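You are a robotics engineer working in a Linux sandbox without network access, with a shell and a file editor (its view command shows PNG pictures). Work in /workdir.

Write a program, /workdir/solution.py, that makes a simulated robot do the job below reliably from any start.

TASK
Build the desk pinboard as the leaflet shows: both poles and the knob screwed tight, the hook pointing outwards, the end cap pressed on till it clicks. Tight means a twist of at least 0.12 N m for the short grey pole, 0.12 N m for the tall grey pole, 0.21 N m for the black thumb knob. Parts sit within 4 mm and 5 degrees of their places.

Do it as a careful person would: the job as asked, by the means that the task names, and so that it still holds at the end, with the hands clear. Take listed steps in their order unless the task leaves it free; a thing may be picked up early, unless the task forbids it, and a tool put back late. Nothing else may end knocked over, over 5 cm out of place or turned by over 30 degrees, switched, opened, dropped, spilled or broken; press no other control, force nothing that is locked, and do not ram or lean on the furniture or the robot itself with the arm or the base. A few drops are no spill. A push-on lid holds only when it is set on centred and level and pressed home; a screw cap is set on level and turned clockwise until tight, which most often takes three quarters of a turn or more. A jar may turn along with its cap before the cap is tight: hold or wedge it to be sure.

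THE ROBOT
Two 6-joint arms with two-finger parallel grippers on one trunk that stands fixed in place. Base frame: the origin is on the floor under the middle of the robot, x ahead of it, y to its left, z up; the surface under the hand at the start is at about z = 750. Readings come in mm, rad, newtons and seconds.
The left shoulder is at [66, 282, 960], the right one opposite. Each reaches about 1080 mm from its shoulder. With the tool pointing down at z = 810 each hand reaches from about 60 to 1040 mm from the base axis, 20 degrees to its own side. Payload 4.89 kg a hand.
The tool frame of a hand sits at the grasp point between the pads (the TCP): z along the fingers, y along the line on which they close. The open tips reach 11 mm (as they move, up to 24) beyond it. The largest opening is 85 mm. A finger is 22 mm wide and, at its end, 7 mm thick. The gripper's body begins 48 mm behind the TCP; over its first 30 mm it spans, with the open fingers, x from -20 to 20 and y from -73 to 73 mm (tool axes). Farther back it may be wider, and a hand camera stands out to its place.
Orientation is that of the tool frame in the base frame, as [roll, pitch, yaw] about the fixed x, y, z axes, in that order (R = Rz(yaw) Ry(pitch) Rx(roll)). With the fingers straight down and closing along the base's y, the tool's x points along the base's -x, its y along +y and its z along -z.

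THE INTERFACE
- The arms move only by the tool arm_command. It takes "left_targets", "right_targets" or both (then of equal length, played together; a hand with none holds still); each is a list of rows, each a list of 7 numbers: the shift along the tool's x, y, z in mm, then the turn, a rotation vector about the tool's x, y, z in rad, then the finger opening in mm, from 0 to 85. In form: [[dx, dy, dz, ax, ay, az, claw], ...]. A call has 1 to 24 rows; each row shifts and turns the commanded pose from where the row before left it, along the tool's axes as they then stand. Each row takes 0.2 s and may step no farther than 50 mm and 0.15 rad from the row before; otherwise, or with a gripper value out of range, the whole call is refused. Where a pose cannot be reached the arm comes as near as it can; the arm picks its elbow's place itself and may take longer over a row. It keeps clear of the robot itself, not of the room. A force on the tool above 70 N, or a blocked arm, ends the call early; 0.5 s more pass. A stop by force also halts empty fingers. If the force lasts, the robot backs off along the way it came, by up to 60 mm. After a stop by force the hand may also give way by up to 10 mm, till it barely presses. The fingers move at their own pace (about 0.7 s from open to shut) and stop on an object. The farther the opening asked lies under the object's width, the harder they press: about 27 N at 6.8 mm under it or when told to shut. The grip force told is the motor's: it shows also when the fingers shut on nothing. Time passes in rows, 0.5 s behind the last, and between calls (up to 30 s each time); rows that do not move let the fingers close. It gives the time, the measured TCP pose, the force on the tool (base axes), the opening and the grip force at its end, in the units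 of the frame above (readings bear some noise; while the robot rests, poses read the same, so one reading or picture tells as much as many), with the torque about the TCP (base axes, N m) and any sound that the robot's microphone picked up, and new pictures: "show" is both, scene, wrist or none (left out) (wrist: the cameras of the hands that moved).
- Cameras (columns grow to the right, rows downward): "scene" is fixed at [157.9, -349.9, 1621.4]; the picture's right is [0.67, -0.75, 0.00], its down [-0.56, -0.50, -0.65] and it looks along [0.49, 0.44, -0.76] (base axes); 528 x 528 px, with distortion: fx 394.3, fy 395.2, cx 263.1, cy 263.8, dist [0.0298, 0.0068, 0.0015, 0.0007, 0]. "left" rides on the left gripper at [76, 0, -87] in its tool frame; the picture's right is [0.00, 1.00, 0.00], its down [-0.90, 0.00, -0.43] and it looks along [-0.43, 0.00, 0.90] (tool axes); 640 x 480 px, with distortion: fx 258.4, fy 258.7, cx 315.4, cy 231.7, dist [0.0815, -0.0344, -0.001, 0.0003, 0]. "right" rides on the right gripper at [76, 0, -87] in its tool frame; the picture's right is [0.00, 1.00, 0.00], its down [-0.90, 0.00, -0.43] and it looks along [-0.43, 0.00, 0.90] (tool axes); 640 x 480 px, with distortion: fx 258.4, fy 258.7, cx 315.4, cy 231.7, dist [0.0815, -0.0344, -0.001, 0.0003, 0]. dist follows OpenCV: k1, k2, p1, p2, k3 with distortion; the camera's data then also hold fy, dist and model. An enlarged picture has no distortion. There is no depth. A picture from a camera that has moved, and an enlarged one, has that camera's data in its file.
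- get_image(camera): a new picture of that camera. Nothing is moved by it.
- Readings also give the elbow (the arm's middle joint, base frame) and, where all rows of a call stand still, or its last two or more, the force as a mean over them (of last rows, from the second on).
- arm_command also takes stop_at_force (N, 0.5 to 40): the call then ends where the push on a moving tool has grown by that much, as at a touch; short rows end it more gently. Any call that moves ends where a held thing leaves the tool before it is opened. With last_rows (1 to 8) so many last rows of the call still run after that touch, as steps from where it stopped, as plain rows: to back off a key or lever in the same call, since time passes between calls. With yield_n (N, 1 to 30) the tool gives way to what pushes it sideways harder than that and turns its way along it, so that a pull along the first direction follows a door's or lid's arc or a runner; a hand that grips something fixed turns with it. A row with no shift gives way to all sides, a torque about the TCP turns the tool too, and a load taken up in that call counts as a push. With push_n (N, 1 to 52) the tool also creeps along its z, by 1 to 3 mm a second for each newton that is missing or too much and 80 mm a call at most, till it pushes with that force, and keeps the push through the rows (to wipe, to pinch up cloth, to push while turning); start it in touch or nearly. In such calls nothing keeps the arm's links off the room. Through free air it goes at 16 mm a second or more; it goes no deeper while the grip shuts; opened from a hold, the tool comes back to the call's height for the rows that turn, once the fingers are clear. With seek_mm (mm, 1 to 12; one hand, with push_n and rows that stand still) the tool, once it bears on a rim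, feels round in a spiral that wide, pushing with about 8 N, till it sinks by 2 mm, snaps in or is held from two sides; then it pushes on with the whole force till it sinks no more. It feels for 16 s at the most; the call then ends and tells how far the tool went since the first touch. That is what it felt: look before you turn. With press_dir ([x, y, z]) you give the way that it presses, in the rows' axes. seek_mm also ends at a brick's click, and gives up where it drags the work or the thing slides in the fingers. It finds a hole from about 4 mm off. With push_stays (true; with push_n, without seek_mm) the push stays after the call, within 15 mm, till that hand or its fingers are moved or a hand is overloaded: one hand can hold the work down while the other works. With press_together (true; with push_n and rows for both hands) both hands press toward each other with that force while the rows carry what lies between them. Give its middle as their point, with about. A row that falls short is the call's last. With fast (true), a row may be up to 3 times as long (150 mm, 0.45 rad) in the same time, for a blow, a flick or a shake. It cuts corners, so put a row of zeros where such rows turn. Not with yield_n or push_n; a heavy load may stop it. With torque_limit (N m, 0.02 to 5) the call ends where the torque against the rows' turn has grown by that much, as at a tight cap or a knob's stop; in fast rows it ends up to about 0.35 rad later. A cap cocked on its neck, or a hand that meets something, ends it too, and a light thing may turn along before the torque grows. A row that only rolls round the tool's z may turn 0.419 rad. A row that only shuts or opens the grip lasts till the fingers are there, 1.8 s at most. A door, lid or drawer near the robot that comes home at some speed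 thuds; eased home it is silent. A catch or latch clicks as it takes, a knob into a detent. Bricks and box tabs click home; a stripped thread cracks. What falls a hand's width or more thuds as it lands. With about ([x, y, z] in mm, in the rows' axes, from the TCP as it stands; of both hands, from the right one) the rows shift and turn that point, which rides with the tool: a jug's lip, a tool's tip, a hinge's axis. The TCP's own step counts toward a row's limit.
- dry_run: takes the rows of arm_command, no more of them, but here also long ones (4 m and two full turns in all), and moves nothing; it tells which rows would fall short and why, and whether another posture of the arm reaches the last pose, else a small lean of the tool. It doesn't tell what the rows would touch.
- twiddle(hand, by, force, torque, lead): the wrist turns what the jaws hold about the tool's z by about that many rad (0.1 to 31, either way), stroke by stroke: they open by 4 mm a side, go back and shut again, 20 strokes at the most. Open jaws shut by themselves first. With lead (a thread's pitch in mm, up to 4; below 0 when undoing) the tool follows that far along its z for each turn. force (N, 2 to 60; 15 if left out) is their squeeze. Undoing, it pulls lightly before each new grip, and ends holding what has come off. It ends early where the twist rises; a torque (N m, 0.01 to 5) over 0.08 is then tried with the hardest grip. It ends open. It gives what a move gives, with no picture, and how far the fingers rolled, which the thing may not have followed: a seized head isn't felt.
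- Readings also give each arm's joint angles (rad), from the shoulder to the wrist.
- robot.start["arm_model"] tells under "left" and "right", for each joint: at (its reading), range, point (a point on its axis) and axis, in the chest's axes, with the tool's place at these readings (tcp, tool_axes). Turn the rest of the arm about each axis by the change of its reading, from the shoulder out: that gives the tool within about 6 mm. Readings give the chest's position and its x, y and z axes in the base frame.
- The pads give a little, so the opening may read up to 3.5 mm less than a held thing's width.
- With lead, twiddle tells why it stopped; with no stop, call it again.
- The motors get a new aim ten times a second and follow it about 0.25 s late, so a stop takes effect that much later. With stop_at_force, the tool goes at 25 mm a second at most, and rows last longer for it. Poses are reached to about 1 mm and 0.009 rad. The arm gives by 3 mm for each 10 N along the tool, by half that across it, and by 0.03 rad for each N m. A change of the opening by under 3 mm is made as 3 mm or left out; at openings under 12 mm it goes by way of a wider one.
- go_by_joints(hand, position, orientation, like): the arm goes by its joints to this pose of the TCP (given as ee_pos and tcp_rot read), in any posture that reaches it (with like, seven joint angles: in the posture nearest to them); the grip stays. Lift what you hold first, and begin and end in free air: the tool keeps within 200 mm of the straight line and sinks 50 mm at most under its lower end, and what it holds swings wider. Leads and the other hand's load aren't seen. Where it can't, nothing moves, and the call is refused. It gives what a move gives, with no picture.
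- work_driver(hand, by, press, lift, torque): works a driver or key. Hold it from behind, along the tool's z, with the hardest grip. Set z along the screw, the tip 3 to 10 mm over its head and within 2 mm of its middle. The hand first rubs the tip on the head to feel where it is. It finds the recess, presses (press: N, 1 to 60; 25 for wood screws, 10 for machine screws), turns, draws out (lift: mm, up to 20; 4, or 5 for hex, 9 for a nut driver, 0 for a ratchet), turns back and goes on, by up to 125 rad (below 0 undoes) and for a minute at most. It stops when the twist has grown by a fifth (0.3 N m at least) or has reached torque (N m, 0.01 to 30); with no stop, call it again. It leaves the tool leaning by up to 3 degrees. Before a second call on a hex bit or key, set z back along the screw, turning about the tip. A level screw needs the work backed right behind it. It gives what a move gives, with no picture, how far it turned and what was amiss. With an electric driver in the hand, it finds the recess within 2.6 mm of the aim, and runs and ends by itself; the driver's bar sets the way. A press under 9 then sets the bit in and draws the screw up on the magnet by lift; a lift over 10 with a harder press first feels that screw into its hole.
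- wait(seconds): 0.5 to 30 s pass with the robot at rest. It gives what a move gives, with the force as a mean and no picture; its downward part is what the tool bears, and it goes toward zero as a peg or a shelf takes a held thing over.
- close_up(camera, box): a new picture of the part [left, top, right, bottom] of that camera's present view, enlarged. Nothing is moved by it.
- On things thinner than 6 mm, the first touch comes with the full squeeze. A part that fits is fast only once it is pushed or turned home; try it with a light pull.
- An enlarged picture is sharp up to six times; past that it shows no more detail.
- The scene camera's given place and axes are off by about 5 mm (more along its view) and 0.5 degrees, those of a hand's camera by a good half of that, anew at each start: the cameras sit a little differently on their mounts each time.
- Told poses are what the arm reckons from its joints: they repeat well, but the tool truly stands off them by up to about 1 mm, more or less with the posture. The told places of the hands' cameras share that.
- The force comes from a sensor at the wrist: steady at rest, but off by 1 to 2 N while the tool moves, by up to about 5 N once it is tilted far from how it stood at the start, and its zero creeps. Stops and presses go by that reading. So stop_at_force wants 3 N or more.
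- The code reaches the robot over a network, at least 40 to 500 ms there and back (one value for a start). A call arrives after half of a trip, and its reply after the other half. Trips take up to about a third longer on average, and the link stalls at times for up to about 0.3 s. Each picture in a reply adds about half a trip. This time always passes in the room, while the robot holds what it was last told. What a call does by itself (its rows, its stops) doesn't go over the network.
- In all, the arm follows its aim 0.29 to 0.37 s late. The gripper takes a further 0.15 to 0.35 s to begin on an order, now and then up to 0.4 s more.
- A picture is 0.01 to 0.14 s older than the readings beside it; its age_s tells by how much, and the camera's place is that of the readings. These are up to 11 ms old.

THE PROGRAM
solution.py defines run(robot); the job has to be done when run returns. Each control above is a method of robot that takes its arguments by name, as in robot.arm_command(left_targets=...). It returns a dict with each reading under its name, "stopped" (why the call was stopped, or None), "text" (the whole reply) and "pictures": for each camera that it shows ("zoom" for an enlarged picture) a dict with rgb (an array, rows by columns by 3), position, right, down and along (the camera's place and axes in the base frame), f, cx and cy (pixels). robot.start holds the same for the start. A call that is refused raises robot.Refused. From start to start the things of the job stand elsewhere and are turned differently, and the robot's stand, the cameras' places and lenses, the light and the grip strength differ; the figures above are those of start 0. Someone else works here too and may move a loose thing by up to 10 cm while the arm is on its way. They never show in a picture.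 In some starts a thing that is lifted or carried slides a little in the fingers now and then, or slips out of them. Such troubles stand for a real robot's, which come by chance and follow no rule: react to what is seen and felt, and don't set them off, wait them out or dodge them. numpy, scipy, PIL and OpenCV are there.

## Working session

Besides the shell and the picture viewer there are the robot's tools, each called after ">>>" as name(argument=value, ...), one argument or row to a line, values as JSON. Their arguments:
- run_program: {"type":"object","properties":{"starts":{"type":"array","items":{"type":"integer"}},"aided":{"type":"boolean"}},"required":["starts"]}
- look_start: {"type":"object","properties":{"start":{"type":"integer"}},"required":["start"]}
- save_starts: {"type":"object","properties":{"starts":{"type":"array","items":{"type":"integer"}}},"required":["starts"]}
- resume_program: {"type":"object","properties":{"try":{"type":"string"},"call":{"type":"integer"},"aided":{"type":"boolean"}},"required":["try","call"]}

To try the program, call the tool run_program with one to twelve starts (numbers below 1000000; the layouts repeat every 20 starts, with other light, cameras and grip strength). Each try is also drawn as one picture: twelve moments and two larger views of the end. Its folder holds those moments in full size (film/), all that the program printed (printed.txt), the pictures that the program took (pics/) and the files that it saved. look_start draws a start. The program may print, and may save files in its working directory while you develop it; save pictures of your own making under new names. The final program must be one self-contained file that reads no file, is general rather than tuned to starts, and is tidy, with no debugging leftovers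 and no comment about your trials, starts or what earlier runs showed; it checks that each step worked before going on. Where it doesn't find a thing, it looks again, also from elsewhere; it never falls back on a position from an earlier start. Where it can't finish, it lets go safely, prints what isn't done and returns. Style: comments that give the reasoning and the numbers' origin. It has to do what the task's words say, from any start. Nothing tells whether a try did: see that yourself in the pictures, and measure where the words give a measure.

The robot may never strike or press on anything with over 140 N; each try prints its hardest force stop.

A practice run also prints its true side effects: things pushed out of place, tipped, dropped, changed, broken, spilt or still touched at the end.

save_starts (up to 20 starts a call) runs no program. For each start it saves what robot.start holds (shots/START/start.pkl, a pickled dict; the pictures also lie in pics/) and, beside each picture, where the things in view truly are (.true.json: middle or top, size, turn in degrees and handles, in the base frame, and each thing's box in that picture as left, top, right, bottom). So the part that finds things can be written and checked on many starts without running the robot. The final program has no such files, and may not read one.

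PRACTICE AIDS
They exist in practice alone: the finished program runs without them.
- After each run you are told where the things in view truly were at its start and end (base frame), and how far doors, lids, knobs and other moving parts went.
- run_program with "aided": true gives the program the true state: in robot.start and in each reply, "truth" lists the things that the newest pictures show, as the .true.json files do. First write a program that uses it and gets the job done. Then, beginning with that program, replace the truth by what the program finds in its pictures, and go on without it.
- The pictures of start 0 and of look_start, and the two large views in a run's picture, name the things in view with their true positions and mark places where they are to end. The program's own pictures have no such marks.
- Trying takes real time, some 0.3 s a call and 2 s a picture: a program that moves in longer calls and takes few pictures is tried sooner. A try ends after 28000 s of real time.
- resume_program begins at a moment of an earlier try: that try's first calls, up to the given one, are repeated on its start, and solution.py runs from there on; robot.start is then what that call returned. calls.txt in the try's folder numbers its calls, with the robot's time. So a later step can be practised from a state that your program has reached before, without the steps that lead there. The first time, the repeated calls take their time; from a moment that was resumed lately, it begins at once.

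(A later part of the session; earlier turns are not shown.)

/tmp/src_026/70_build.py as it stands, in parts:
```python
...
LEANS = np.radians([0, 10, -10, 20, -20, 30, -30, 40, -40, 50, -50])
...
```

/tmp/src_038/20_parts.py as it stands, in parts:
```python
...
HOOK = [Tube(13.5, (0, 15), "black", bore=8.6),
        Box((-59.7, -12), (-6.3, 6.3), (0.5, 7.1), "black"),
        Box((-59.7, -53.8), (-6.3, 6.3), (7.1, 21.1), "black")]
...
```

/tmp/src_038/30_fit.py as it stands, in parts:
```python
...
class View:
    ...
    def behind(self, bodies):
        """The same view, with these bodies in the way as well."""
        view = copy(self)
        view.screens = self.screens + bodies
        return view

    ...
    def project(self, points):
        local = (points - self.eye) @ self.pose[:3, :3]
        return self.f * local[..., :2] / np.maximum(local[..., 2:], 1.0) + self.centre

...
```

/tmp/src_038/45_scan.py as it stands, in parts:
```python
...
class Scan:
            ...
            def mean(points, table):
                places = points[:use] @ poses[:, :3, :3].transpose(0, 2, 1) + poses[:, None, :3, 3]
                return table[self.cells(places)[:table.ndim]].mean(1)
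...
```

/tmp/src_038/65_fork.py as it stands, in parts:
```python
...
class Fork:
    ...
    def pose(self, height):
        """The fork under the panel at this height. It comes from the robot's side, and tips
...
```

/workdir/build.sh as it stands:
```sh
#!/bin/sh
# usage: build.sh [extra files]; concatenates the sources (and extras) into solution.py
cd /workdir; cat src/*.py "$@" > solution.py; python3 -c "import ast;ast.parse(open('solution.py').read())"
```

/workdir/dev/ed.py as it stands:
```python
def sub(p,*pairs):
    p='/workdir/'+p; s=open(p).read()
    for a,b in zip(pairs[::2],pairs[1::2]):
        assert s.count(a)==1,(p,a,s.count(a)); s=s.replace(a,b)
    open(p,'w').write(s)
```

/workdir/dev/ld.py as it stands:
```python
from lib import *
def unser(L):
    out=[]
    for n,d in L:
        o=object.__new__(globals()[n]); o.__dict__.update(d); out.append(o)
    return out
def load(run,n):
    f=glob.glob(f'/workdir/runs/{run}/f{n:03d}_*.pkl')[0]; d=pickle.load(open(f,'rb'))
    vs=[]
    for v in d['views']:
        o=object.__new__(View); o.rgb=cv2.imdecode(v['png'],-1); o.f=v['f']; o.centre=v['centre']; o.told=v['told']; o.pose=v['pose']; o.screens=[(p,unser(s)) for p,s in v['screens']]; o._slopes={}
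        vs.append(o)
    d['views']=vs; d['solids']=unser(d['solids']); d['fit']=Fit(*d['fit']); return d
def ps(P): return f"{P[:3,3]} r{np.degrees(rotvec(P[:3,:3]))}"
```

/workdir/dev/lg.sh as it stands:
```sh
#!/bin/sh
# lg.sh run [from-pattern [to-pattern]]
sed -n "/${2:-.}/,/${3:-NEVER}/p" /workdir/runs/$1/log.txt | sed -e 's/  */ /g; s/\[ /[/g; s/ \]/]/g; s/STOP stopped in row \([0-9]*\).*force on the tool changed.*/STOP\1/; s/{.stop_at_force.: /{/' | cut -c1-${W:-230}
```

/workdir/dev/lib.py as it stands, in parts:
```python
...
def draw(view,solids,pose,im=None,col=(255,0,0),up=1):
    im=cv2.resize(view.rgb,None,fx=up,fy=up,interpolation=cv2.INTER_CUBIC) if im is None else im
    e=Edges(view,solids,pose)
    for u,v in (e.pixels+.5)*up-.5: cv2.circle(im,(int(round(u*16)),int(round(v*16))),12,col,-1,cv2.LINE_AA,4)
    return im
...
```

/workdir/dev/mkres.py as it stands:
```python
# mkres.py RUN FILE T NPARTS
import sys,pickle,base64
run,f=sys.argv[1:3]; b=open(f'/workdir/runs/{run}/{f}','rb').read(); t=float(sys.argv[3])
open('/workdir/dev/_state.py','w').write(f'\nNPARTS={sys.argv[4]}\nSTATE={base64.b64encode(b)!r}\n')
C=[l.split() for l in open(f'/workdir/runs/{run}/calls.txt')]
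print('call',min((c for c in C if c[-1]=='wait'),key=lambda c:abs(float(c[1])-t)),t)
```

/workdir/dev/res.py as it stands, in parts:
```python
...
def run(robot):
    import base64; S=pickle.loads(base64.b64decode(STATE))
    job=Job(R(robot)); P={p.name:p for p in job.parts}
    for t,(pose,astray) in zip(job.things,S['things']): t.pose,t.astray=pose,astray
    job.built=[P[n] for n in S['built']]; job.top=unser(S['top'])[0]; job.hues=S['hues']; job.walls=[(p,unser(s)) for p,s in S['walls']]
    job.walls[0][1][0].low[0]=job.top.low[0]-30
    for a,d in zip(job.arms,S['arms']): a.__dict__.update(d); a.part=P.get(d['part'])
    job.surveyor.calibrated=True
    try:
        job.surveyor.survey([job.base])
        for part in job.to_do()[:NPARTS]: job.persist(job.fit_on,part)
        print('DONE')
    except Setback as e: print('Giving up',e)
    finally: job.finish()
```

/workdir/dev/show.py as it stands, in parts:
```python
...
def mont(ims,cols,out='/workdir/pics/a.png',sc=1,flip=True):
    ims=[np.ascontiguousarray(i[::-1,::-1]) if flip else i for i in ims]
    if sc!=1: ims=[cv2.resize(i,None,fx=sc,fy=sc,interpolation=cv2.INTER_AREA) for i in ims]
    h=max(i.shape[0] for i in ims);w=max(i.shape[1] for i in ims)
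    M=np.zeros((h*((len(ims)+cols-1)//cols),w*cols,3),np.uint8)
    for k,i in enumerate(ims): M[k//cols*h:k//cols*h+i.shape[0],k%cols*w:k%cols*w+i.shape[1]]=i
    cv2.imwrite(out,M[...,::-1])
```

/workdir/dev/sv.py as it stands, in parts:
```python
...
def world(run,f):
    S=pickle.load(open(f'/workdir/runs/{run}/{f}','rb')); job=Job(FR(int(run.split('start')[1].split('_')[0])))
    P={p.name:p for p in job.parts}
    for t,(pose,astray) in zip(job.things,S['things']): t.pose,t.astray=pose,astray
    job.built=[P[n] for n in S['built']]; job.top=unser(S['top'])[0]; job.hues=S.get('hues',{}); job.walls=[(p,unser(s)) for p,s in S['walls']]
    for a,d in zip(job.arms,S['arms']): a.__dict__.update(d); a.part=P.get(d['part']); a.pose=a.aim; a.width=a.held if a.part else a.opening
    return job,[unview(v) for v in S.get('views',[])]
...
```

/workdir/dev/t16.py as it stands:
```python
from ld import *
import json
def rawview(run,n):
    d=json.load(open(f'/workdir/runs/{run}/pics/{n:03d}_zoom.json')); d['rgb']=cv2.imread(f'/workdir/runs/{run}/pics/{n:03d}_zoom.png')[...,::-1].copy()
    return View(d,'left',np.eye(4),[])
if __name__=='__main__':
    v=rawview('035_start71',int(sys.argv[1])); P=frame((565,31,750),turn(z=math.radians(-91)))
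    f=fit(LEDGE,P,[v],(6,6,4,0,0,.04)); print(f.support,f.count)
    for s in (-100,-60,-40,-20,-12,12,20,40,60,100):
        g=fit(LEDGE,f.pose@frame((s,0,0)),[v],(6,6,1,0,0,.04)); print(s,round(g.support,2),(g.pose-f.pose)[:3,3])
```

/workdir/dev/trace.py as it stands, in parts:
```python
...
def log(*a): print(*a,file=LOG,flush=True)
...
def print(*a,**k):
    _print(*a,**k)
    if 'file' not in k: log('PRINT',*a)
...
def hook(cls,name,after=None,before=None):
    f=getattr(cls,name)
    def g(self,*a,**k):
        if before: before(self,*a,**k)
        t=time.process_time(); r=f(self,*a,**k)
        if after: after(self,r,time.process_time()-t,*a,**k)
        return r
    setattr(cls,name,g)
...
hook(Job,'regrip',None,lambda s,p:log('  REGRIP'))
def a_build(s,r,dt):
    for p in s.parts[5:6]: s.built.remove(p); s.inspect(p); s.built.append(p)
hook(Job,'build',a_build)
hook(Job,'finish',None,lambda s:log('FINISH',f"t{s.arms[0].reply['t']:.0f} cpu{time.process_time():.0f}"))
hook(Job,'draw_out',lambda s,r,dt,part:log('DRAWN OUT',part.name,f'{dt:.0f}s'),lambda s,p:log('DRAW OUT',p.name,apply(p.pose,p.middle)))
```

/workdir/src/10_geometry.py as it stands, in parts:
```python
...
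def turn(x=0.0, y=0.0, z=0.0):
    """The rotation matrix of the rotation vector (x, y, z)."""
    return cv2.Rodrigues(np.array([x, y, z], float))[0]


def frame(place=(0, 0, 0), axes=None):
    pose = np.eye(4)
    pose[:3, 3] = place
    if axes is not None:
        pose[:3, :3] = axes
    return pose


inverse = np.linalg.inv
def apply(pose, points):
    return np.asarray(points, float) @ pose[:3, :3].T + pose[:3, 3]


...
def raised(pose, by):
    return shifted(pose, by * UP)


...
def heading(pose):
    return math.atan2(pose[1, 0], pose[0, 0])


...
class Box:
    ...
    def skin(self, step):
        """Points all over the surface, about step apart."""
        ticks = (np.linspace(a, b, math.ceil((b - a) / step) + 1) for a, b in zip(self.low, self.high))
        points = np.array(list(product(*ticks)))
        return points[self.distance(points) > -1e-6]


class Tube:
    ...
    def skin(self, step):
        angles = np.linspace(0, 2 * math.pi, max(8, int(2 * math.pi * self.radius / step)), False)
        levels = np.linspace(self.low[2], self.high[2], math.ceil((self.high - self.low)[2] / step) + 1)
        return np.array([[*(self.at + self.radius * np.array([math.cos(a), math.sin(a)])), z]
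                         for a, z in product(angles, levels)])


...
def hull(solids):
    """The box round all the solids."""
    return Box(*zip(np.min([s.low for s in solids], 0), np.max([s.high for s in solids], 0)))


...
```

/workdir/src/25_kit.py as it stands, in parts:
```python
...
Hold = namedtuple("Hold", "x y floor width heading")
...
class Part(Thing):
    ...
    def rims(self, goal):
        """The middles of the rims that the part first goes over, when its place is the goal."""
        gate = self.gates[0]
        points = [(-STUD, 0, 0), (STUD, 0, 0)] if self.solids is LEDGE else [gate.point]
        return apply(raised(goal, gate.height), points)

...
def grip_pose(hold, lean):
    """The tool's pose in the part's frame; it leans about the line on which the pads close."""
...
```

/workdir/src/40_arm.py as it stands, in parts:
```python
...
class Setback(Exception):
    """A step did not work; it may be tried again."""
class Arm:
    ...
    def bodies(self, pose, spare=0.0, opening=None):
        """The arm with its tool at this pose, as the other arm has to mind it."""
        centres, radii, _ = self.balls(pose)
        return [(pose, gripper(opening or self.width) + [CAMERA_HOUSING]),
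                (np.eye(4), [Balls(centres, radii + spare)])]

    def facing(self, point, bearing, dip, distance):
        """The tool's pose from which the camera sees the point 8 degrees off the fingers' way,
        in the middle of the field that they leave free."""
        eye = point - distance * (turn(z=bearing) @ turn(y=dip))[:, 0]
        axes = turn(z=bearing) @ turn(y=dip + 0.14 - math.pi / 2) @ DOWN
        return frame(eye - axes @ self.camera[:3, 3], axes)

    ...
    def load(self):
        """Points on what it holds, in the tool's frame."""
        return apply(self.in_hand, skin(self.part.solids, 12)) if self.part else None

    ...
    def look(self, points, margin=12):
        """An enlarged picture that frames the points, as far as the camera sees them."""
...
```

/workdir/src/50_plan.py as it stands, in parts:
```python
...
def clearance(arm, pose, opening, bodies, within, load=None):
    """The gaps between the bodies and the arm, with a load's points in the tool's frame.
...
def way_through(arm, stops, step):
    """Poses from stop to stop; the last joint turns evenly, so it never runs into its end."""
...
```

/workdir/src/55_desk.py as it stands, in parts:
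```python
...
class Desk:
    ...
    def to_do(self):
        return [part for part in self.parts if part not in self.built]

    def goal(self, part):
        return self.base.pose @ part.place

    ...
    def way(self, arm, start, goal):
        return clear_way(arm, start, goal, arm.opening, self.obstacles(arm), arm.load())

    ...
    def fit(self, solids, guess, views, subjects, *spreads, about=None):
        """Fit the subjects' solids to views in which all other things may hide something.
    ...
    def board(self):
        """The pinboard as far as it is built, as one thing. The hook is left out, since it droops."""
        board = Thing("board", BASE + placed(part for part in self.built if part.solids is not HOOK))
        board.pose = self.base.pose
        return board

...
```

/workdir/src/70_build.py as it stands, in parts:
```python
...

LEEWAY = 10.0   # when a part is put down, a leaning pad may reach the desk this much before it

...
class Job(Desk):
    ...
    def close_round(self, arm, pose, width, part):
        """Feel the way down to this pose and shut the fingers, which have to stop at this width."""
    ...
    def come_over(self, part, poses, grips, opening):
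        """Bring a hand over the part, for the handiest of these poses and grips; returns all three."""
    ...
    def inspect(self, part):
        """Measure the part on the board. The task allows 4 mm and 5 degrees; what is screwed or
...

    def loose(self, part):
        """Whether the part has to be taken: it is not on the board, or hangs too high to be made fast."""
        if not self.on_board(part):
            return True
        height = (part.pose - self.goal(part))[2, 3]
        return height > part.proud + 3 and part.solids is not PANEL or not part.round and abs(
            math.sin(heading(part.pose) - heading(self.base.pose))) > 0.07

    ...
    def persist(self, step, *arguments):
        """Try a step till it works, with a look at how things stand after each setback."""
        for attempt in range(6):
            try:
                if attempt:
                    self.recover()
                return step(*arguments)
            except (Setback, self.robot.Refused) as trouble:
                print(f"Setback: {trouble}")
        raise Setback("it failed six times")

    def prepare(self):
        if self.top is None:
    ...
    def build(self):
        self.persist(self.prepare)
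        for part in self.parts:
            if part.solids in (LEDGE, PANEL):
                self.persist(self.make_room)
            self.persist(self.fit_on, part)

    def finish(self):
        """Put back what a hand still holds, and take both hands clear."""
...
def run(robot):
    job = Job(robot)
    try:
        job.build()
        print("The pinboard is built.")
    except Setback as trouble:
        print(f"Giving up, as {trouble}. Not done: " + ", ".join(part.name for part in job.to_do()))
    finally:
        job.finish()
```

```bash
cd /workdir/dev; grep -n "def rawview" -A6 t16.py; cat > t27.py <<'E'
from t16 import *
from sv import world
run=sys.argv[1]; job,_=world(run,'state_cup.pkl'); hook=job.parts[5]; G=job.goal(hook)
C=[l.split() for l in open(f'/workdir/runs/{run}/calls.txt')]; ups=[c for c in C if c[-1]=='close_up']
fs=sorted(glob.glob(f'/workdir/runs/{run}/pics/*_zoom.json'),key=lambda f:int(f.split('/')[-1].split('_')[0])); print(len(ups),len(fs))
for c,f in zip(ups[::-1],fs[::-1]):
    if float(c[1])<float(sys.argv[2]): break
    i=int(f.split('/')[-1].split('_')[0]); v=rawview(run,i); v.screens=[]
    px=v.project(apply(G,hook.hull.skin(100))) if hasattr(v,'project') else None
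    if px is None: print(dir(v)); break
    if not ((px>0)&(px<[640,480])).all(): continue
    F=fit(HOOK,G,[v.behind([p.body for p in job.parts[1:4]])],(3,3,3,.04,.1,.15),None)
    print(c[1],i,f'{F.support:.2f} n{F.count}',ps(inverse(G)@F.pose))
E
python t27.py 042_start127 1500
```

```text
3:def rawview(run,n):
4-    d=json.load(open(f'/workdir/runs/{run}/pics/{n:03d}_zoom.json')); d['rgb']=cv2.imread(f'/workdir/runs/{run}/pics/{n:03d}_zoom.png')[...,::-1].copy()
5-    return View(d,'left',np.eye(4),[])
6-if __name__=='__main__':
7-    v=rawview('035_start71',int(sys.argv[1])); P=frame((565,31,750),turn(z=math.radians(-91)))
8-    f=fit(LEDGE,P,[v],(6,6,4,0,0,.04)); print(f.support,f.count)
9-    for s in (-100,-60,-40,-20,-12,12,20,40,60,100):
279 279
2225.6 905 0.69 n370 [ 5.    2.55 -0.29] r[-2.77 -3.53 -6.66]
2223.8 904 0.58 n192 [ 1.8   2.11 -2.33] r[-2.89 -3.06 -6.91]
2223.5 903 0.59 n56 [ 1.07  1.91 -2.23] r[ 0.92 -0.56 -8.74]
2219.8 901 0.73 n428 [ 4.87 -2.38  0.14] r[-1.34 -2.71 -6.46]
2218.3 900 0.68 n201 [ 3.87  0.06 -1.28] r[-0.77 -2.37 -5.59]
2218.0 899 0.73 n91 [ 3.63  1.3  -2.15] r[-1.61 -1.65 -4.31]
2206.7 896 0.61 n317 [ 2.84 -5.47  1.37] r[-0.35 -1.62 -6.81]
2205.5 895 0.61 n217 [ 2.82 -4.68  1.82] r[ 7.11 -0.28 -7.08]
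2205.2 894 0.56 n99 [ 1.83 -4.7   1.85] r[-0.23 -0.43 -8.48]
2198.1 891 0.59 n439 [1.55 1.8  5.97] r[-1.48  0.06 -1.56]
2196.5 890 0.47 n217 [-0.87  3.36  4.54] r[-1.14 -0.31 -3.44]
2196.2 889 0.74 n98 [1.17 4.25 3.56] r[-3.08 -2.2  -6.8 ]
2183.8 884 0.67 n52 [0.13 2.04 1.91] r[-1.65 -0.42 -3.83]
2177.1 880 0.71 n86 [ 3.22 -1.88  1.86] r[-1.32 -1.7   0.19]
2128.8 852 0.22 n62 [1.3  1.6  3.14] r[-2.6   0.49 -7.09]
2123.3 848 0.65 n32 [ 0.83  2.24 -1.94] r[-1.   -0.23 -1.25]
2118.4 844 0.54 n35 [ 0.85  2.09 -1.89] r[-1.4   0.15  1.03]
2113.2 840 0.29 n67 [-0.35 -0.09  0.91] r[ 1.73 -0.17  2.62]
2080.2 828 0.48 n40 [ 1.03  1.09 -2.33] r[-0.55  0.02  5.49]
2078.3 826 0.51 n72 [ 1.09  1.74 -2.81] r[-0.84 -2.02  6.42]
2078.0 825 0.51 n39 [ 1.03  1.06 -2.33] r[-0.62  0.08  5.28]
1842.6 789 0.54 n75 [1.29 3.97 3.57] r[-2.44  0.6  -3.78]
1838.3 785 0.55 n75 [1.49 4.2  3.62] r[-1.88  0.33 -3.6 ]
1822.2 773 0.53 n75 [1.25 3.86 3.46] r[-2.3   0.63 -4.21]
1789.4 761 0.53 n66 [ 0.95  1.73 -2.44] r[-1.53 -0.85  6.19]
1788.0 759 0.57 n37 [ 0.87  1.47 -2.21] r[-0.88 -0.12  5.34]
1742.8 735 0.33 n63 [-0.1   0.49  0.25] r[2.35 0.03 8.07]
1741.6 734 0.33 n68 [-0.09  0.53  0.14] r[2.24 0.02 8.48]
1741.3 733 0.34 n37 [-0.1   0.32  0.12] r[ 0.74 -0.01  7.94]
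1733.6 729 0.68 n82 [-1.34 -1.9  -2.38] r[ 2.06 -1.92 -0.17]
1697.8 715 0.63 n344 [-5.41  3.06  2.75] r[ 0.24 -2.55 -0.42]
1696.2 714 0.59 n200 [-3.53  2.52  3.86] r[ 0.09 -3.14 -0.81]
1695.9 713 0.56 n91 [-2.56  2.01  4.72] r[-0.9  -1.06 -0.22]
1690.5 710 0.76 n220 [4.07 4.42 2.7 ] r[ 0.99 -1.82  0.38]
1624.7 679 0.80 n192 [ 2.75  0.08 -2.13] r[ 0.85 -5.23  1.26]
1624.3 678 0.73 n71 [ 2.19 -0.26 -2.17] r[ 0.64 -1.51  6.94]
1617.8 675 0.64 n184 [ 2.36  1.9  -1.02] r[ 0.29 -3.74 -1.29]
1617.5 674 0.68 n89 [ 0.73  1.67 -1.39] r[-0.37 -1.5  -2.03]
1613.1 671 0.61 n184 [ 2.31  1.87 -1.01] r[ 0.24 -3.6  -1.4 ]
1612.8 670 0.66 n87 [ 0.66  1.71 -1.51] r[-0.51 -1.8  -1.92]
1606.4 666 0.82 n192 [ 3.05 -0.02 -1.74] r[ 0.95 -5.23  1.3 ]
1606.0 665 0.72 n71 [ 2.44 -0.15 -1.99] r[ 0.91 -1.54  6.87]
1565.4 652 0.57 n340 [-3.38  1.54  0.24] r[ 0.04 -1.98 -0.16]
1564.1 651 0.49 n225 [-3.4  1.5  1.8] r[-0.09 -2.93 -0.4 ]
1563.8 650 0.81 n58 [-3.67  1.53  3.64] r[-0.12 -0.62 -0.87]
1559.8 648 0.82 n376 [3.63 5.97 2.98] r[ 0.36 -5.19  1.21]
1558.7 647 0.74 n221 [3.4  5.82 2.86] r[ 0.27 -3.59  4.02]
1521.5 626 0.11 n194 [ 0.34 -0.52 -0.47] r[-4.48  0.41  3.17]
1521.2 625 0.18 n91 [ 0.64 -3.26 -0.05] r[ 0.61  0.23 -1.57]
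1515.8 622 0.18 n202 [-4.06  2.15  4.44] r[-7.59  0.34 -2.91]
1515.5 621 0.23 n78 [-1.47  2.69  4.86] r[-6.4   0.82 -4.82]
```

```bash
cd /workdir; W=200 sh dev/lg.sh 042_start127 "===== knob" | grep -v "fit v" | head -60; cd dev; cat > t28.py <<'E'
from mc import *
job,_=world('042_start127','state_cup.pkl'); p=job.parts[9]; L,R=job.arms
for a in job.arms: a.aim=a.pose=a.home; a.opening=a.width=85.
g=grip_pose(p.holds[0],math.radians(30)); print(g[:3,3])
if g[0,3]>0: g=grip_pose(p.holds[0],math.radians(-30))
G=job.goal(p)@frame(axes=turn(z=math.pi/2))
for h in (0,15,30,45,60,90,120): print(h,[(t.name,round(clearance(L,raised(G@g,h),52,[t.body],60.).min())) for t in job.parts[1:7]])
E
python t28.py
```

```text
===== knob t1795
 choose knob: right w31 grip [0. 0. 27.] lean 0 roll 0.10 at [586. -229. 750.] (2.1s)
 [shut] t1810 p[586.3 -230.6 776.5] F[-0.4 0.2 1.2] T[0.02 -0.05 0.03] w31.9 
 lookouts left [-298. -0. 170.] [-59. 220. 132.] (0.7s)
 guesses 0.76/142/z0 0.79/155/z1 0.29/-54/z-15
 SIGHT knob [-2. -0.4 37.9] r[0.8 -1.2 105.]
 guesses 0.75/140/z0 0.44/18/z-1 0.30/-51/z-19
 SIGHT knob [0.5 -0.7 38.8] r[-2. 1. 104.9]
 guesses 0.78/151/z-0 0.79/152/z-0 0.32/-40/z-20
 SIGHT knob [0.2 0.3 38.3] r[0.2 -0.6 105.]
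 w [0.2 0.26 38.23] F[-0.1 0.5 0.2] T[0. 0.03 0.]
 w [0.42 0.45 12.23] F[-0.5 0.4 0.9] T[0. -0.08 0.02]
 w [0.41 0.35 10.13] F[-0.5 0.8 1.] T[-0.06 -0.05 0.02]
 w [0.22 0.56 9.03] F[-0.3 1. 0.9] T[-0.07 -0.04 0.]
 [right n6 {6} miss7.7] t1865 p[793. -78. 988.1] F[-1. 1.7 0.9] T[-0.11 -0.08 0.03] w31.6 rel [0. 0.3 5.7] r[0.2 -0.6 105.] STOP3
 [twiddle] t1935 p[792.6 -78.5 985.9] F[-0.2 1.4 0.7] T[-0.14 -0.04 0.02] w47.5 ['fingers rolled: 18.326', 'strokes: 7']
 [twiddle] t2000 p[792.6 -78.1 984.1] F[0. 0.9 0.2] T[-0.08 0.03 0.01] w47.5 ['fingers rolled: 15.708', 'strokes: 6']
 [twiddle] t2037 p[792.5 -78.3 984.6] F[-0.2 1.3 -0.4] T[-0.14 -0.01 -0.01] w47.2 STOP the twist at the wrist rose to the torque asked for ['fingers rolled: 3.543', 'strokes: 4']
 [twiddle] t2050 p[792.6 -78.3 984.8] F[-0.7 0.5 0.5] T[0. -0.07 0.02] w47.2 STOP the twist at the wrist rose to the torque asked for ['fingers rolled: 0.0', 'strokes: 2']
 lookouts right [-220. 59. 132.] [0. -228. 132.] (0.7s)
 INSPECT knob [-0.2 -0.7 0.] r[0. 0.3 -0.]
===== cup t2085
 choose cup: left w40 grip [-5. 0. 59.] lean 30 roll -0.74 at [663. 514. 750.] (2.7s)
 [shut] t2101 p[661.4 510.5 809.2] F[-0.7 1. 0.] T[-0.14 -0.09 -0.07] w39.1 
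 lookouts right [-342. -197. 223.] [0. -395. 223.] (0.8s)
 guesses 0.77/173/z-2 0.78/179/z-2 0.32/-58/z-29
 SIGHT cup [-1.5 -1.9 33.] r[0.9 -1.6 89.7]
 guesses 0.77/165/z-1 0.78/170/z-1 0.33/-56/z-29
 SIGHT cup [-0.2 -0.6 34.7] r[-0.3 -0.1 89.7]
 w [0.14 0.14 35.36] F[-1.1 -0.2 -0.9] T[-0.01 -0.19 0.03]
 w [0.24 0.13 8.76] F[-1. -0.2 -0.7] T[-0.01 -0.15 0.03]
 w [0.16 0.43 7.86] F[-1.2 -0.1 -0.1] T[-0.02 -0.15 0.02]
 w [0.05 0.34 5.86] F[-1. -0.3 0.] T[0.01 -0.12 0.05]
 lookouts left [-161. 161. 132.] [-49. -184. 184.] (0.8s)
 INSPECT cup [0.3 0.3 -0.1] r[-0.2 0.1 0.]
 lookouts left [-198. -114. 132.] [91. 91. 233.] (0.8s)
 INSPECT hook [0.6 0.5 1.4] r[-0.1 -2.8 -6.1]
 lookouts right [-198. -114. 132.] [59. -220. 132.] (0.6s)
 INSPECT hook [0.6 0.6 0.9] r[-1.3 -3.1 -6.8]
PRINT Giving up, as the hook does not sit at its place. Not done: hook
FINISH t2213 cpu382
[ 4.76  0.   58.95]
0 [('short pole', 21), ('tall pole', 60), ('panel', 15), ('spacer', 60), ('hook', 34), ('end cap', 30)]
15 [('short pole', 21), ('tall pole', 60), ('panel', 15), ('spacer', 60), ('hook', 30), ('end cap', 34)]
30 [('short pole', 21), ('tall pole', 60), ('panel', 15), ('spacer', 60), ('hook', 27), ('end cap', 31)]
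45 [('short pole', 21), ('tall pole', 60), ('panel', 13), ('spacer', 60), ('hook', 25), ('end cap', 29)]
60 [('short pole', 20), ('tall pole', 60), ('panel', 12), ('spacer', 60), ('hook', 18), ('end cap', 26)]
90 [('short pole', 20), ('tall pole', 60), ('panel', 20), ('spacer', 60), ('hook', 15), ('end cap', 17)]
120 [('short pole', 31), ('tall pole', 60), ('panel', 45), ('spacer', 60), ('hook', 33), ('end cap', 21)]
```

```bash
cd /workdir/dev; awk '$2>2140 && $2<2200' ../runs/042_start127/calls.txt | tr '\n' ';'; cat > t29.py <<'E'
from t16 import *
from sv import world
run='042_start127'; job,_=world(run,'state_cup.pkl'); hook=job.parts[5]; G=job.goal(hook); ims=[]
for i in map(int,sys.argv[1:]):
    v=rawview(run,i); v.screens=[]
    B=fit(job.board().solids,job.base.pose,[v],(5,5,3,.004,.004,.02),None); g=B.pose@hook.place
    im=draw(v,HOOK,g,v.rgb.copy()); c=v.project(apply(g,hook.middle)[None])[0]; c=np.clip(c,[70,70],[570,410]).astype(int)
    im=cv2.resize(im[c[1]-70:c[1]+70,c[0]-70:c[0]+70],None,fx=3,fy=3,interpolation=cv2.INTER_CUBIC)[::-1,::-1].copy(); cv2.putText(im,f'{i} {B.support:.2f}',(5,20),0,.7,(255,255,0),2); ims.append(im)
mont(ims,3,sc=1,flip=False)
E
python t29.py 844 848 880 884 889 894
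```

```text
800 2140.9 s arm_command;801 2142.1 s wait;802 2143.1 s arm_command;803 2144.3 s wait;804 2146.1 s arm_command;805 2147.9 s arm_command;806 2149.7 s arm_command;807 2151.6 s arm_command;808 2153.4 s arm_command;809 2155.2 s arm_command;810 2156.9 s arm_command;811 2158.5 s arm_command;812 2160.1 s arm_command;813 2161.8 s arm_command;814 2163.4 s arm_command;815 2167.1 s arm_command;816 2169.1 s arm_command;817 2172.8 s arm_command;818 2176.9 s arm_command;819 2177.1 s close_up;820 2177.4 s close_up;821 2178.8 s close_up;822 2183.5 s arm_command;823 2183.8 s close_up;824 2184.1 s close_up;825 2185.7 s close_up;826 2191.4 s arm_command;827 2196.0 s arm_command;828 2196.2 s close_up;829 2196.5 s close_up;830 2198.1 s close_up;
```

View /workdir/pics/a.png

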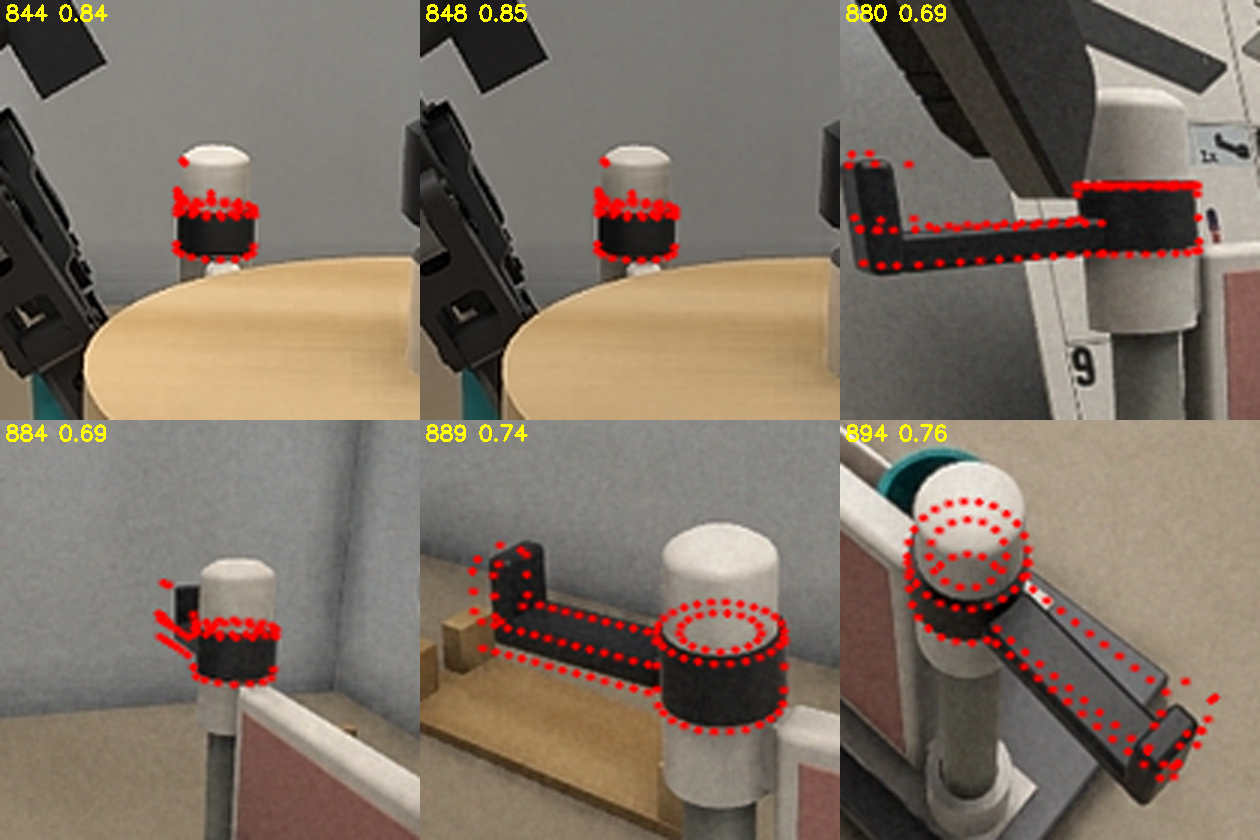

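```bash
cd /workdir; awk '$2>2080 && $2<2116' runs/042_start127/calls.txt | tr '\n' ';'; printf 'def run(robot):\n    robot.wait(seconds=0.5)\n' > solution.py
```

```text
768 2080.2 s close_up;769 2084.2 s arm_command;770 2085.4 s wait;771 2089.8 s arm_command;772 2094.7 s arm_command;773 2094.9 s close_up;774 2096.3 s arm_command;775 2099.3 s arm_command;776 2101.4 s arm_command;777 2103.4 s arm_command;778 2108.7 s arm_command;779 2112.9 s arm_command;780 2113.2 s close_up;781 2113.4 s close_up;782 2115.1 s close_up;
```

>>> resume_program(
  try="042_start127",
  call=803,
)

```text
start 127: the program ran to its end; ended at 2146 s after 1 calls; force stops 0; side effects: pb cup is still touched; picture: runs/044_start127/film.png
truly, at the start (base frame, mm): pinboard base middle [761.0, 55.0, 765.0], turned -86.0 degrees; pen ledge middle [624.0, 85.0, 760.0], turned -91.0 degrees; pink felt panel middle [922.0, 345.0, 816.0], turned -93.0 degrees; headset hook middle [754.0, 451.0, 761.0], turned 95.0 degrees; purple spacer middle [703.0, -386.0, 772.0], turned 61.0 degrees; small maple shelf middle [604.0, 352.0, 761.0], turned 29.0 degrees; teal pen cup middle [664.0, 513.0, 781.0], turned -123.0 degrees; short grey pole middle [671.0, -177.0, 828.0], turned -95.0 degrees; tall grey pole middle [665.0, -240.0, 857.0], turned -95.0 degrees; cream end cap middle [592.0, -174.0, 760.0], turned -146.0 degrees; black thumb knob middle [586.0, -230.0, 760.0], turned 89.0 degrees; pole block middle [668.0, -209.0, 768.0], turned -95.0 degrees; board wiper middle [660.0, -485.0, 760.0], turned 4.0 degrees
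truly, at the end (base frame, mm): pinboard base middle [761.0, 55.0, 765.0], turned -86.0 degrees; pen ledge middle [758.0, 55.0, 774.0], turned -86.0 degrees; pink felt panel middle [785.0, 57.0, 828.0], turned 94.0 degrees; headset hook middle [777.0, 214.0, 898.0], turned -92.0 degrees; purple spacer middle [793.0, -78.0, 910.0], turned 85.0 degrees; small maple shelf middle [793.0, -78.0, 944.0], turned -4.0 degrees; teal pen cup middle [738.0, 141.0, 805.0], turned -177.0 degrees; short grey pole middle [775.0, 191.0, 840.0], turned -58.0 degrees; tall grey pole middle [793.0, -78.0, 869.0], turned -99.0 degrees; cream end cap middle [775.0, 191.0, 914.0], turned -102.0 degrees; black thumb knob middle [793.0, -78.0, 966.0], turned 74.0 degrees; pinboard leaflet middle [930.0, -54.0, 895.0], turned -94.0 degrees; panel rest middle [922.0, 345.0, 764.0], turned -93.0 degrees; pole block middle [668.0, -208.0, 768.0], turned -95.0 degrees
truly, parts that move: brown kit box lid turns from 90 (shut) to 0 (open) degrees: 0 at the start, 0 to 0 on the way, 0 at the end; brown kit box lid flap turns from 90 (shut) to 0 (open) degrees: 0 at the start, 0 to 0 on the way, 0 at the end; brown kit box right lid wing turns from 90 (shut) to 0 (open) degrees: 0 at the start, 0 to 0 on the way, 0 at the end
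```

>>> resume_program(
  try="042_start127",
  call=770,
)

```text
start 127: the program ran to its end; ended at 2087 s after 1 calls; force stops 0; side effects: none; picture: runs/045_start127/film.png
truly, at the start (base frame, mm): pinboard base middle [761.0, 55.0, 765.0], turned -86.0 degrees; pen ledge middle [624.0, 85.0, 760.0], turned -91.0 degrees; pink felt panel middle [922.0, 345.0, 816.0], turned -93.0 degrees; headset hook middle [754.0, 451.0, 761.0], turned 95.0 degrees; purple spacer middle [703.0, -386.0, 772.0], turned 61.0 degrees; small maple shelf middle [604.0, 352.0, 761.0], turned 29.0 degrees; teal pen cup middle [664.0, 513.0, 781.0], turned -123.0 degrees; short grey pole middle [671.0, -177.0, 828.0], turned -95.0 degrees; tall grey pole middle [665.0, -240.0, 857.0], turned -95.0 degrees; cream end cap middle [592.0, -174.0, 760.0], turned -146.0 degrees; black thumb knob middle [586.0, -230.0, 760.0], turned 89.0 degrees; pole block middle [668.0, -209.0, 768.0], turned -95.0 degrees; board wiper middle [660.0, -485.0, 760.0], turned 4.0 degrees
truly, at the end (base frame, mm): pinboard base middle [761.0, 55.0, 765.0], turned -86.0 degrees; pen ledge middle [758.0, 55.0, 774.0], turned -86.0 degrees; pink felt panel middle [785.0, 57.0, 828.0], turned 94.0 degrees; headset hook middle [777.0, 214.0, 898.0], turned -92.0 degrees; purple spacer middle [793.0, -78.0, 910.0], turned 85.0 degrees; small maple shelf middle [793.0, -78.0, 944.0], turned -4.0 degrees; teal pen cup middle [664.0, 513.0, 781.0], turned -123.0 degrees; short grey pole middle [775.0, 191.0, 840.0], turned -58.0 degrees; tall grey pole middle [793.0, -78.0, 869.0], turned -99.0 degrees; cream end cap middle [775.0, 191.0, 914.0], turned -102.0 degrees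; black thumb knob middle [793.0, -78.0, 966.0], turned 74.0 degrees
truly, parts that move: brown kit box lid turns from 90 (shut) to 0 (open) degrees: 0 at the start, 0 to 0 on the way, 0 at the end; brown kit box lid flap turns from 90 (shut) to 0 (open) degrees: 0 at the start, 0 to 0 on the way, 0 at the end; brown kit box right lid wing turns from 90 (shut) to 0 (open) degrees: 0 at the start, 0 to 0 on the way, 0 at the end
```

```bash
cd /workdir; awk '$2>1696 && $2<2085' runs/042_start127/calls.txt | grep -v close_up | awk '{printf "%s:%s:%s ",$1,$2,substr($4,1,3)}'
```

```text
660:1703.2:arm 661:1704.5:wai 662:1707.7:arm 663:1711.2:arm 665:1712.9:arm 666:1715.9:arm 667:1718.3:arm 668:1720.3:arm 669:1726.5:arm 670:1728.7:arm 671:1733.4:arm 675:1741.1:arm 679:1746.5:arm 680:1747.7:wai 681:1750.7:arm 682:1751.8:arm 683:1753.0:wai 684:1754.0:arm 685:1755.2:wai 686:1756.2:arm 687:1757.4:wai 688:1760.0:arm 689:1761.9:arm 690:1763.5:arm 691:1765.1:arm 692:1766.8:arm 693:1771.7:arm 694:1774.2:arm 695:1777.8:arm 696:1782.0:arm 700:1787.8:arm 704:1794.1:arm 705:1795.3:wai 706:1799.4:arm 707:1802.9:arm 709:1804.5:arm 710:1807.6:arm 711:1809.7:arm 712:1811.7:arm 713:1816.9:arm 714:1821.9:arm 718:1827.8:arm 722:1832.4:arm 726:1838.0:arm 730:1842.4:arm 734:1847.9:arm 738:1852.7:arm 739:1853.9:wai 740:1856.9:arm 741:1857.9:arm 742:1859.1:wai 743:1860.1:arm 744:1861.3:wai 745:1862.4:arm 746:1863.6:wai 747:1865.0:arm 748:1866.8:arm 749:1935.3:twi 750:2000.5:twi 751:2037.1:twi 752:2049.9:twi 753:2051.4:arm 754:2053.2:arm 755:2055.1:arm 756:2056.7:arm 757:2060.8:arm 758:2065.0:arm 759:2067.0:arm 760:2071.5:arm 764:2077.8:arm 769:2084.2:arm 
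```

```bash
cd /workdir; ./build.sh; W=200 sh dev/lg.sh 042_start127 "===== end cap" "===== knob" | grep -v "fit v" | tail -24; cd dev; python t29.py 713 729 733 759 773 825
```

```text
 w [-0.43 0.1 7.5] F[-0.7 0.5 0.6] T[-0.11 -0.11 0.01]
 w [0.06 -0.14 6.4] F[-1.1 0.6 0.5] T[-0.13 -0.18 0.02]
 w [-0.04 -0.13 4.7] F[-1.2 0.5 0.4] T[-0.1 -0.2 0.03]
 [shut] t1663 p[400.4 368.7 1201.6] F[-1.3 -0.2 0.2] T[0.01 -0.17 0.12] w0.0 
 [left n20 {6} miss16.9] t1672 p[774.4 193.7 948.8] F[-1.2 0.1 2.3] T[-0.06 -0.21 0.01] w0.0 STOP14
 [left n10 {'push_n': 20, 'press_dir': [-0.003999989333341868, 0.0015926401752804843, 0.9999907317483524]} miss1.3] t1675 p[774.3 193.8 947.5] F[-4. 1.6 20.] T[-0.13 -0.11 0.01] w0.0 ['heard: snap']
FULLTEXT it fell short
 [left n5 {} miss10.3] t1677 p[774.1 193.8 953.2] F[-0.9 0.4 -0.1] T[-0.09 -0.14 0.01] w0.0 
 lookouts left [-220. 59. 132.] [-59. -220. 132.] (0.8s)
 INSPECT end cap [0.1 0.1 0.4] r[0.3 0.7 0.]
===== shelf t1704
 choose shelf: left w30 grip [-2. 0. 35.] lean 10 roll -0.09 at [602. 353. 750.] (1.2s)
 [shut] t1718 p[601.9 352.3 786.4] F[-1.3 0.1 0.8] T[-0.08 -0.15 0.01] w27.6 
 lookouts right [-381. 102. 223.] [59. -220. 132.] (1.0s)
 guesses 0.89/844/z-0 0.89/844/z-0 0.21/-331/z-8
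 SIGHT shelf [-0.5 0.4 47.6] r[0.3 -0. 60.]
 w [-0.92 0.42 47.12] F[-1. -0.1 -0.4] T[-0.03 -0.12 0.03]
 w [-0.31 0.58 21.42] F[-1. 0.2 -0.1] T[-0.05 -0.16 0.04]
 w [-0.31 0.48 19.92] F[-1.2 0.3 -0.1] T[-0.06 -0.16 0.03]
 w [-0.22 0.37 17.92] F[-0.7 0. -0.2] T[-0.04 -0.1 0.03]
 lookouts right [-228. -0. 132.] [0. -228. 132.] (0.7s)
 INSPECT shelf [0.1 0.7 0.3] r[-0.1 0. -0.]
 [right n13 {} miss3.5] t1794 p[398. -368.9 1197.3] F[0. 0.1 1.2] T[-0.01 0.04 0.04] w85.2 
===== knob t1795
```

View /workdir/pics/a.png

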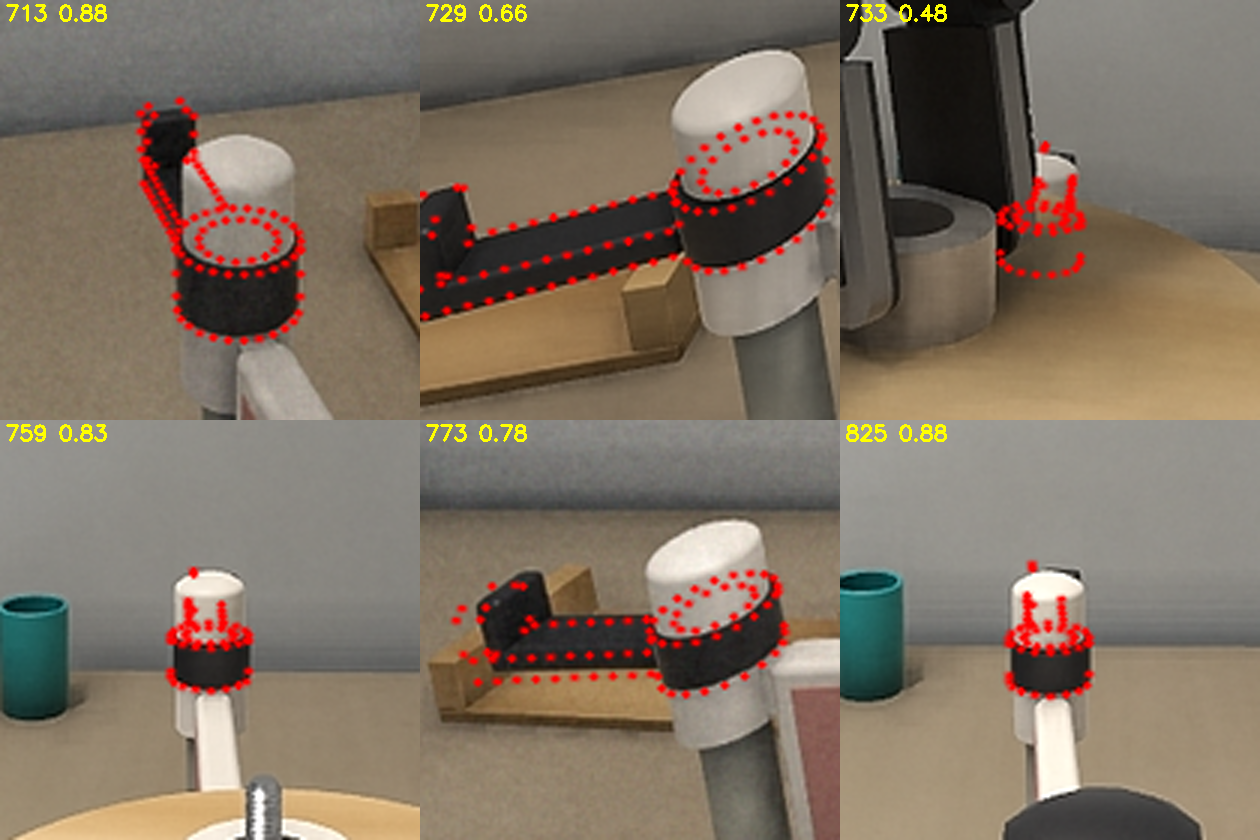

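```bash
cd /workdir/dev; cat > t30.py <<'E'
from mc import *
import json
run='042_start127'
job,_=world(run,'state_shelf.pkl'); p=job.parts[7]; L,R=job.arms; hook=job.parts[5]
def tool(i):
    d=json.load(open(f'/workdir/runs/{run}/pics/{i}_zoom.json')); return d
A,B=[tool(i) for i in (729,733)]; print(A['position'],B['position'])
rim=p.rims(job.goal(p)).mean(0)+[0,0,7]
P1=R.facing(rim,math.radians(-15),.5,450); P2=R.facing(rim,math.radians(105),.5,260); print((P1@R.camera)[:3,3],(P2@R.camera)[:3,3])
g=grip_pose(p.holds[0],math.radians(10)); g=g if g[0,3]<0 else grip_pose(p.holds[0],math.radians(-10))
L.aim=L.pose=raised(job.goal(p)@frame(axes=turn(z=math.radians(60)))@g,p.over); L.width=L.opening=28; L.part=p; L.in_hand=inverse(g); R.opening=85
print('left',clearance(L,L.aim,28,[hook.body],500.))
st=job.way(R,P1,P2); W=way_through(R,st,40); print(len(W),[s[:3,3].round() for s in st]); print([round(clearance(R,Q,85,[hook.body],500.)[:-1].min()) for Q in W])
print([round(clearance(R,Q,85,job.bodies(),500.)[:-1].min()) for Q in W])
E
python t30.py; cat ../runs/042_start127/printed.txt | head
```

```text
[413.0, 25.0, 1181.4] [851.1, -298.1, 1087.5]
[ 411.11   24.93 1178.24] [ 851.62 -297.68 1087.15]
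left [500.   230.78 500.  ]
22 [array([ 522.,   -5., 1188.]), array([ 522.,   -5., 1188.]), array([ 539., -119., 1188.]), array([ 793., -195., 1188.]), array([ 822., -187., 1097.])]
[377, 382, 389, 396, 402, 409, 417, 426, 436, 446, 456, 450, 443, 438, 435, 436, 439, 445, 452, 433, 415, 399]
[287, 283, 279, 275, 271, 267, 263, 260, 257, 254, 251, 231, 214, 201, 192, 188, 186, 186, 160, 132, 105, 74]
Setback: the ledge has slipped out of its grip
Setback: the panel has slipped out of its grip
Setback: the hook has slipped out of its grip
Giving up, as the hook does not sit at its place. Not done: hook
```

```bash
cd /workdir && PYTHONPATH=dev python - <<'E'
from ed import sub
sub('src/70_build.py',
'''    def loose(self, part):''','''    def aim_hook(self, hook):
        """The hook can swing round its pole even under the cap, so it gets the last look. If it is
        off by half of what the task allows, the fingers close on its arm where that ought to be."""
        with suppress(Setback):
            self.inspect(hook)
            if abs(heading(inverse(self.goal(hook)) @ hook.pose)) < math.radians(2.5):
                return
        grips = [(abs(lean), grip_pose(Hold(-50, 0, 0, 12.6, side), lean))
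                 for lean, side in product(LEANS, (0, math.pi))]
        arm, pose, grip = self.come_over(hook, [self.goal(hook)], grips, 70)
        self.close_round(arm, pose @ grip, 12.6, hook)
        arm.grip(40)
        self.inspect(hook)

    def loose(self, part):''',
'''            self.persist(self.fit_on, part)
''','''            self.persist(self.fit_on, part)
        self.persist(self.aim_hook, next(part for part in self.parts if part.solids is HOOK))
''',
'''                print(f"Setback: {trouble}")
        raise Setback("it failed six times")
''','''                print(f"Setback: {trouble}")
                if attempt == ATTEMPTS - 1:
                    raise
''',
'''        for attempt in range(6):
''','''        for attempt in range(ATTEMPTS):
''',
'''LEEWAY = 10.0 ''','''ATTEMPTS = 6    # at each step
LEEWAY = 10.0 ''',
'''    except Setback as trouble:
        print(f"Giving up, as {trouble}. Not done: " + ", ".join(part.name for part in job.to_do()))
''','''    except (Setback, robot.Refused) as trouble:
        missing = ", ".join(part.name for part in job.to_do()) or "the hook's aim"
        print(f"Giving up, as {trouble}. Not done: {missing}.")
''')
sub('dev/trace.py','''def a_build(s,r,dt):
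    for p in s.parts[5:6]: s.built.remove(p); s.inspect(p); s.built.append(p)
hook(Job,'build',a_build)
''','''hook(Job,'aim_hook',None,lambda s,p:(log('===== aim hook'),TAG.__setitem__(0,'aim')))
''')
sub('dev/res.py','''        print('DONE')''','''        if not job.to_do(): job.persist(job.aim_hook,job.parts[5])
        print('DONE')''')
E
python dev/mkres.py 042_start127 state_cup.pkl 2085 1; ./build.sh dev/trace.py dev/res.py dev/_state.py
```

```text
call ['770', '2085.4', 's', 'wait'] 2085.0
```

>>> resume_program(
  try="042_start127",
  call=770,
)

```text
start 127: the program ran to its end; ended at 2302 s after 111 calls; force stops 0; side effects: none; picture: runs/046_start127/film.png
truly, at the start (base frame, mm): pinboard base middle [761.0, 55.0, 765.0], turned -86.0 degrees; pen ledge middle [624.0, 85.0, 760.0], turned -91.0 degrees; pink felt panel middle [922.0, 345.0, 816.0], turned -93.0 degrees; headset hook middle [754.0, 451.0, 761.0], turned 95.0 degrees; purple spacer middle [703.0, -386.0, 772.0], turned 61.0 degrees; small maple shelf middle [604.0, 352.0, 761.0], turned 29.0 degrees; teal pen cup middle [664.0, 513.0, 781.0], turned -123.0 degrees; short grey pole middle [671.0, -177.0, 828.0], turned -95.0 degrees; tall grey pole middle [665.0, -240.0, 857.0], turned -95.0 degrees; cream end cap middle [592.0, -174.0, 760.0], turned -146.0 degrees; black thumb knob middle [586.0, -230.0, 760.0], turned 89.0 degrees; pole block middle [668.0, -209.0, 768.0], turned -95.0 degrees; board wiper middle [660.0, -485.0, 760.0], turned 4.0 degrees
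truly, at the end (base frame, mm): pinboard base middle [761.0, 55.0, 765.0], turned -86.0 degrees; pen ledge middle [758.0, 55.0, 774.0], turned -86.0 degrees; pink felt panel middle [785.0, 57.0, 828.0], turned 94.0 degrees; headset hook middle [773.0, 214.0, 898.0], turned -86.0 degrees; purple spacer middle [793.0, -78.0, 910.0], turned 85.0 degrees; small maple shelf middle [793.0, -78.0, 944.0], turned -4.0 degrees; teal pen cup middle [738.0, 141.0, 799.0], turned -177.0 degrees; short grey pole middle [775.0, 191.0, 840.0], turned -58.0 degrees; tall grey pole middle [793.0, -78.0, 869.0], turned -99.0 degrees; cream end cap middle [775.0, 191.0, 914.0], turned -102.0 degrees; black thumb knob middle [793.0, -78.0, 966.0], turned 74.0 degrees
truly, parts that move: brown kit box lid turns from 90 (shut) to 0 (open) degrees: 0 at the start, 0 to 0 on the way, 0 at the end
DONE
```

```bash
cd /workdir; W=200 sh dev/lg.sh 046_start127 "===== aim" | grep -v "fit v"
```

```text
===== aim hook
 lookouts left [-198. -114. 132.] [91. 91. 233.] (0.7s)
 INSPECT hook [0.7 0.5 1.4] r[-0.3 -2.7 -6.1]
 lookouts right [-198. -114. 132.] [59. -220. 132.] (0.5s)
 INSPECT hook [0.6 0.6 0.9] r[-0.5 -2.9 -6.7]
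 [shut] t2269 p[771. 242.2 911.4] F[-0.5 0.5 0.5] T[0. -0.1 0.05] w13.9 
 lookouts left [-198. -114. 132.] [91. 91. 233.] (0.7s)
 INSPECT hook [0.9 -1.3 1.8] r[0.7 -3.1 -0.8]
PRINT DONE
FINISH t2295 cpu33
```

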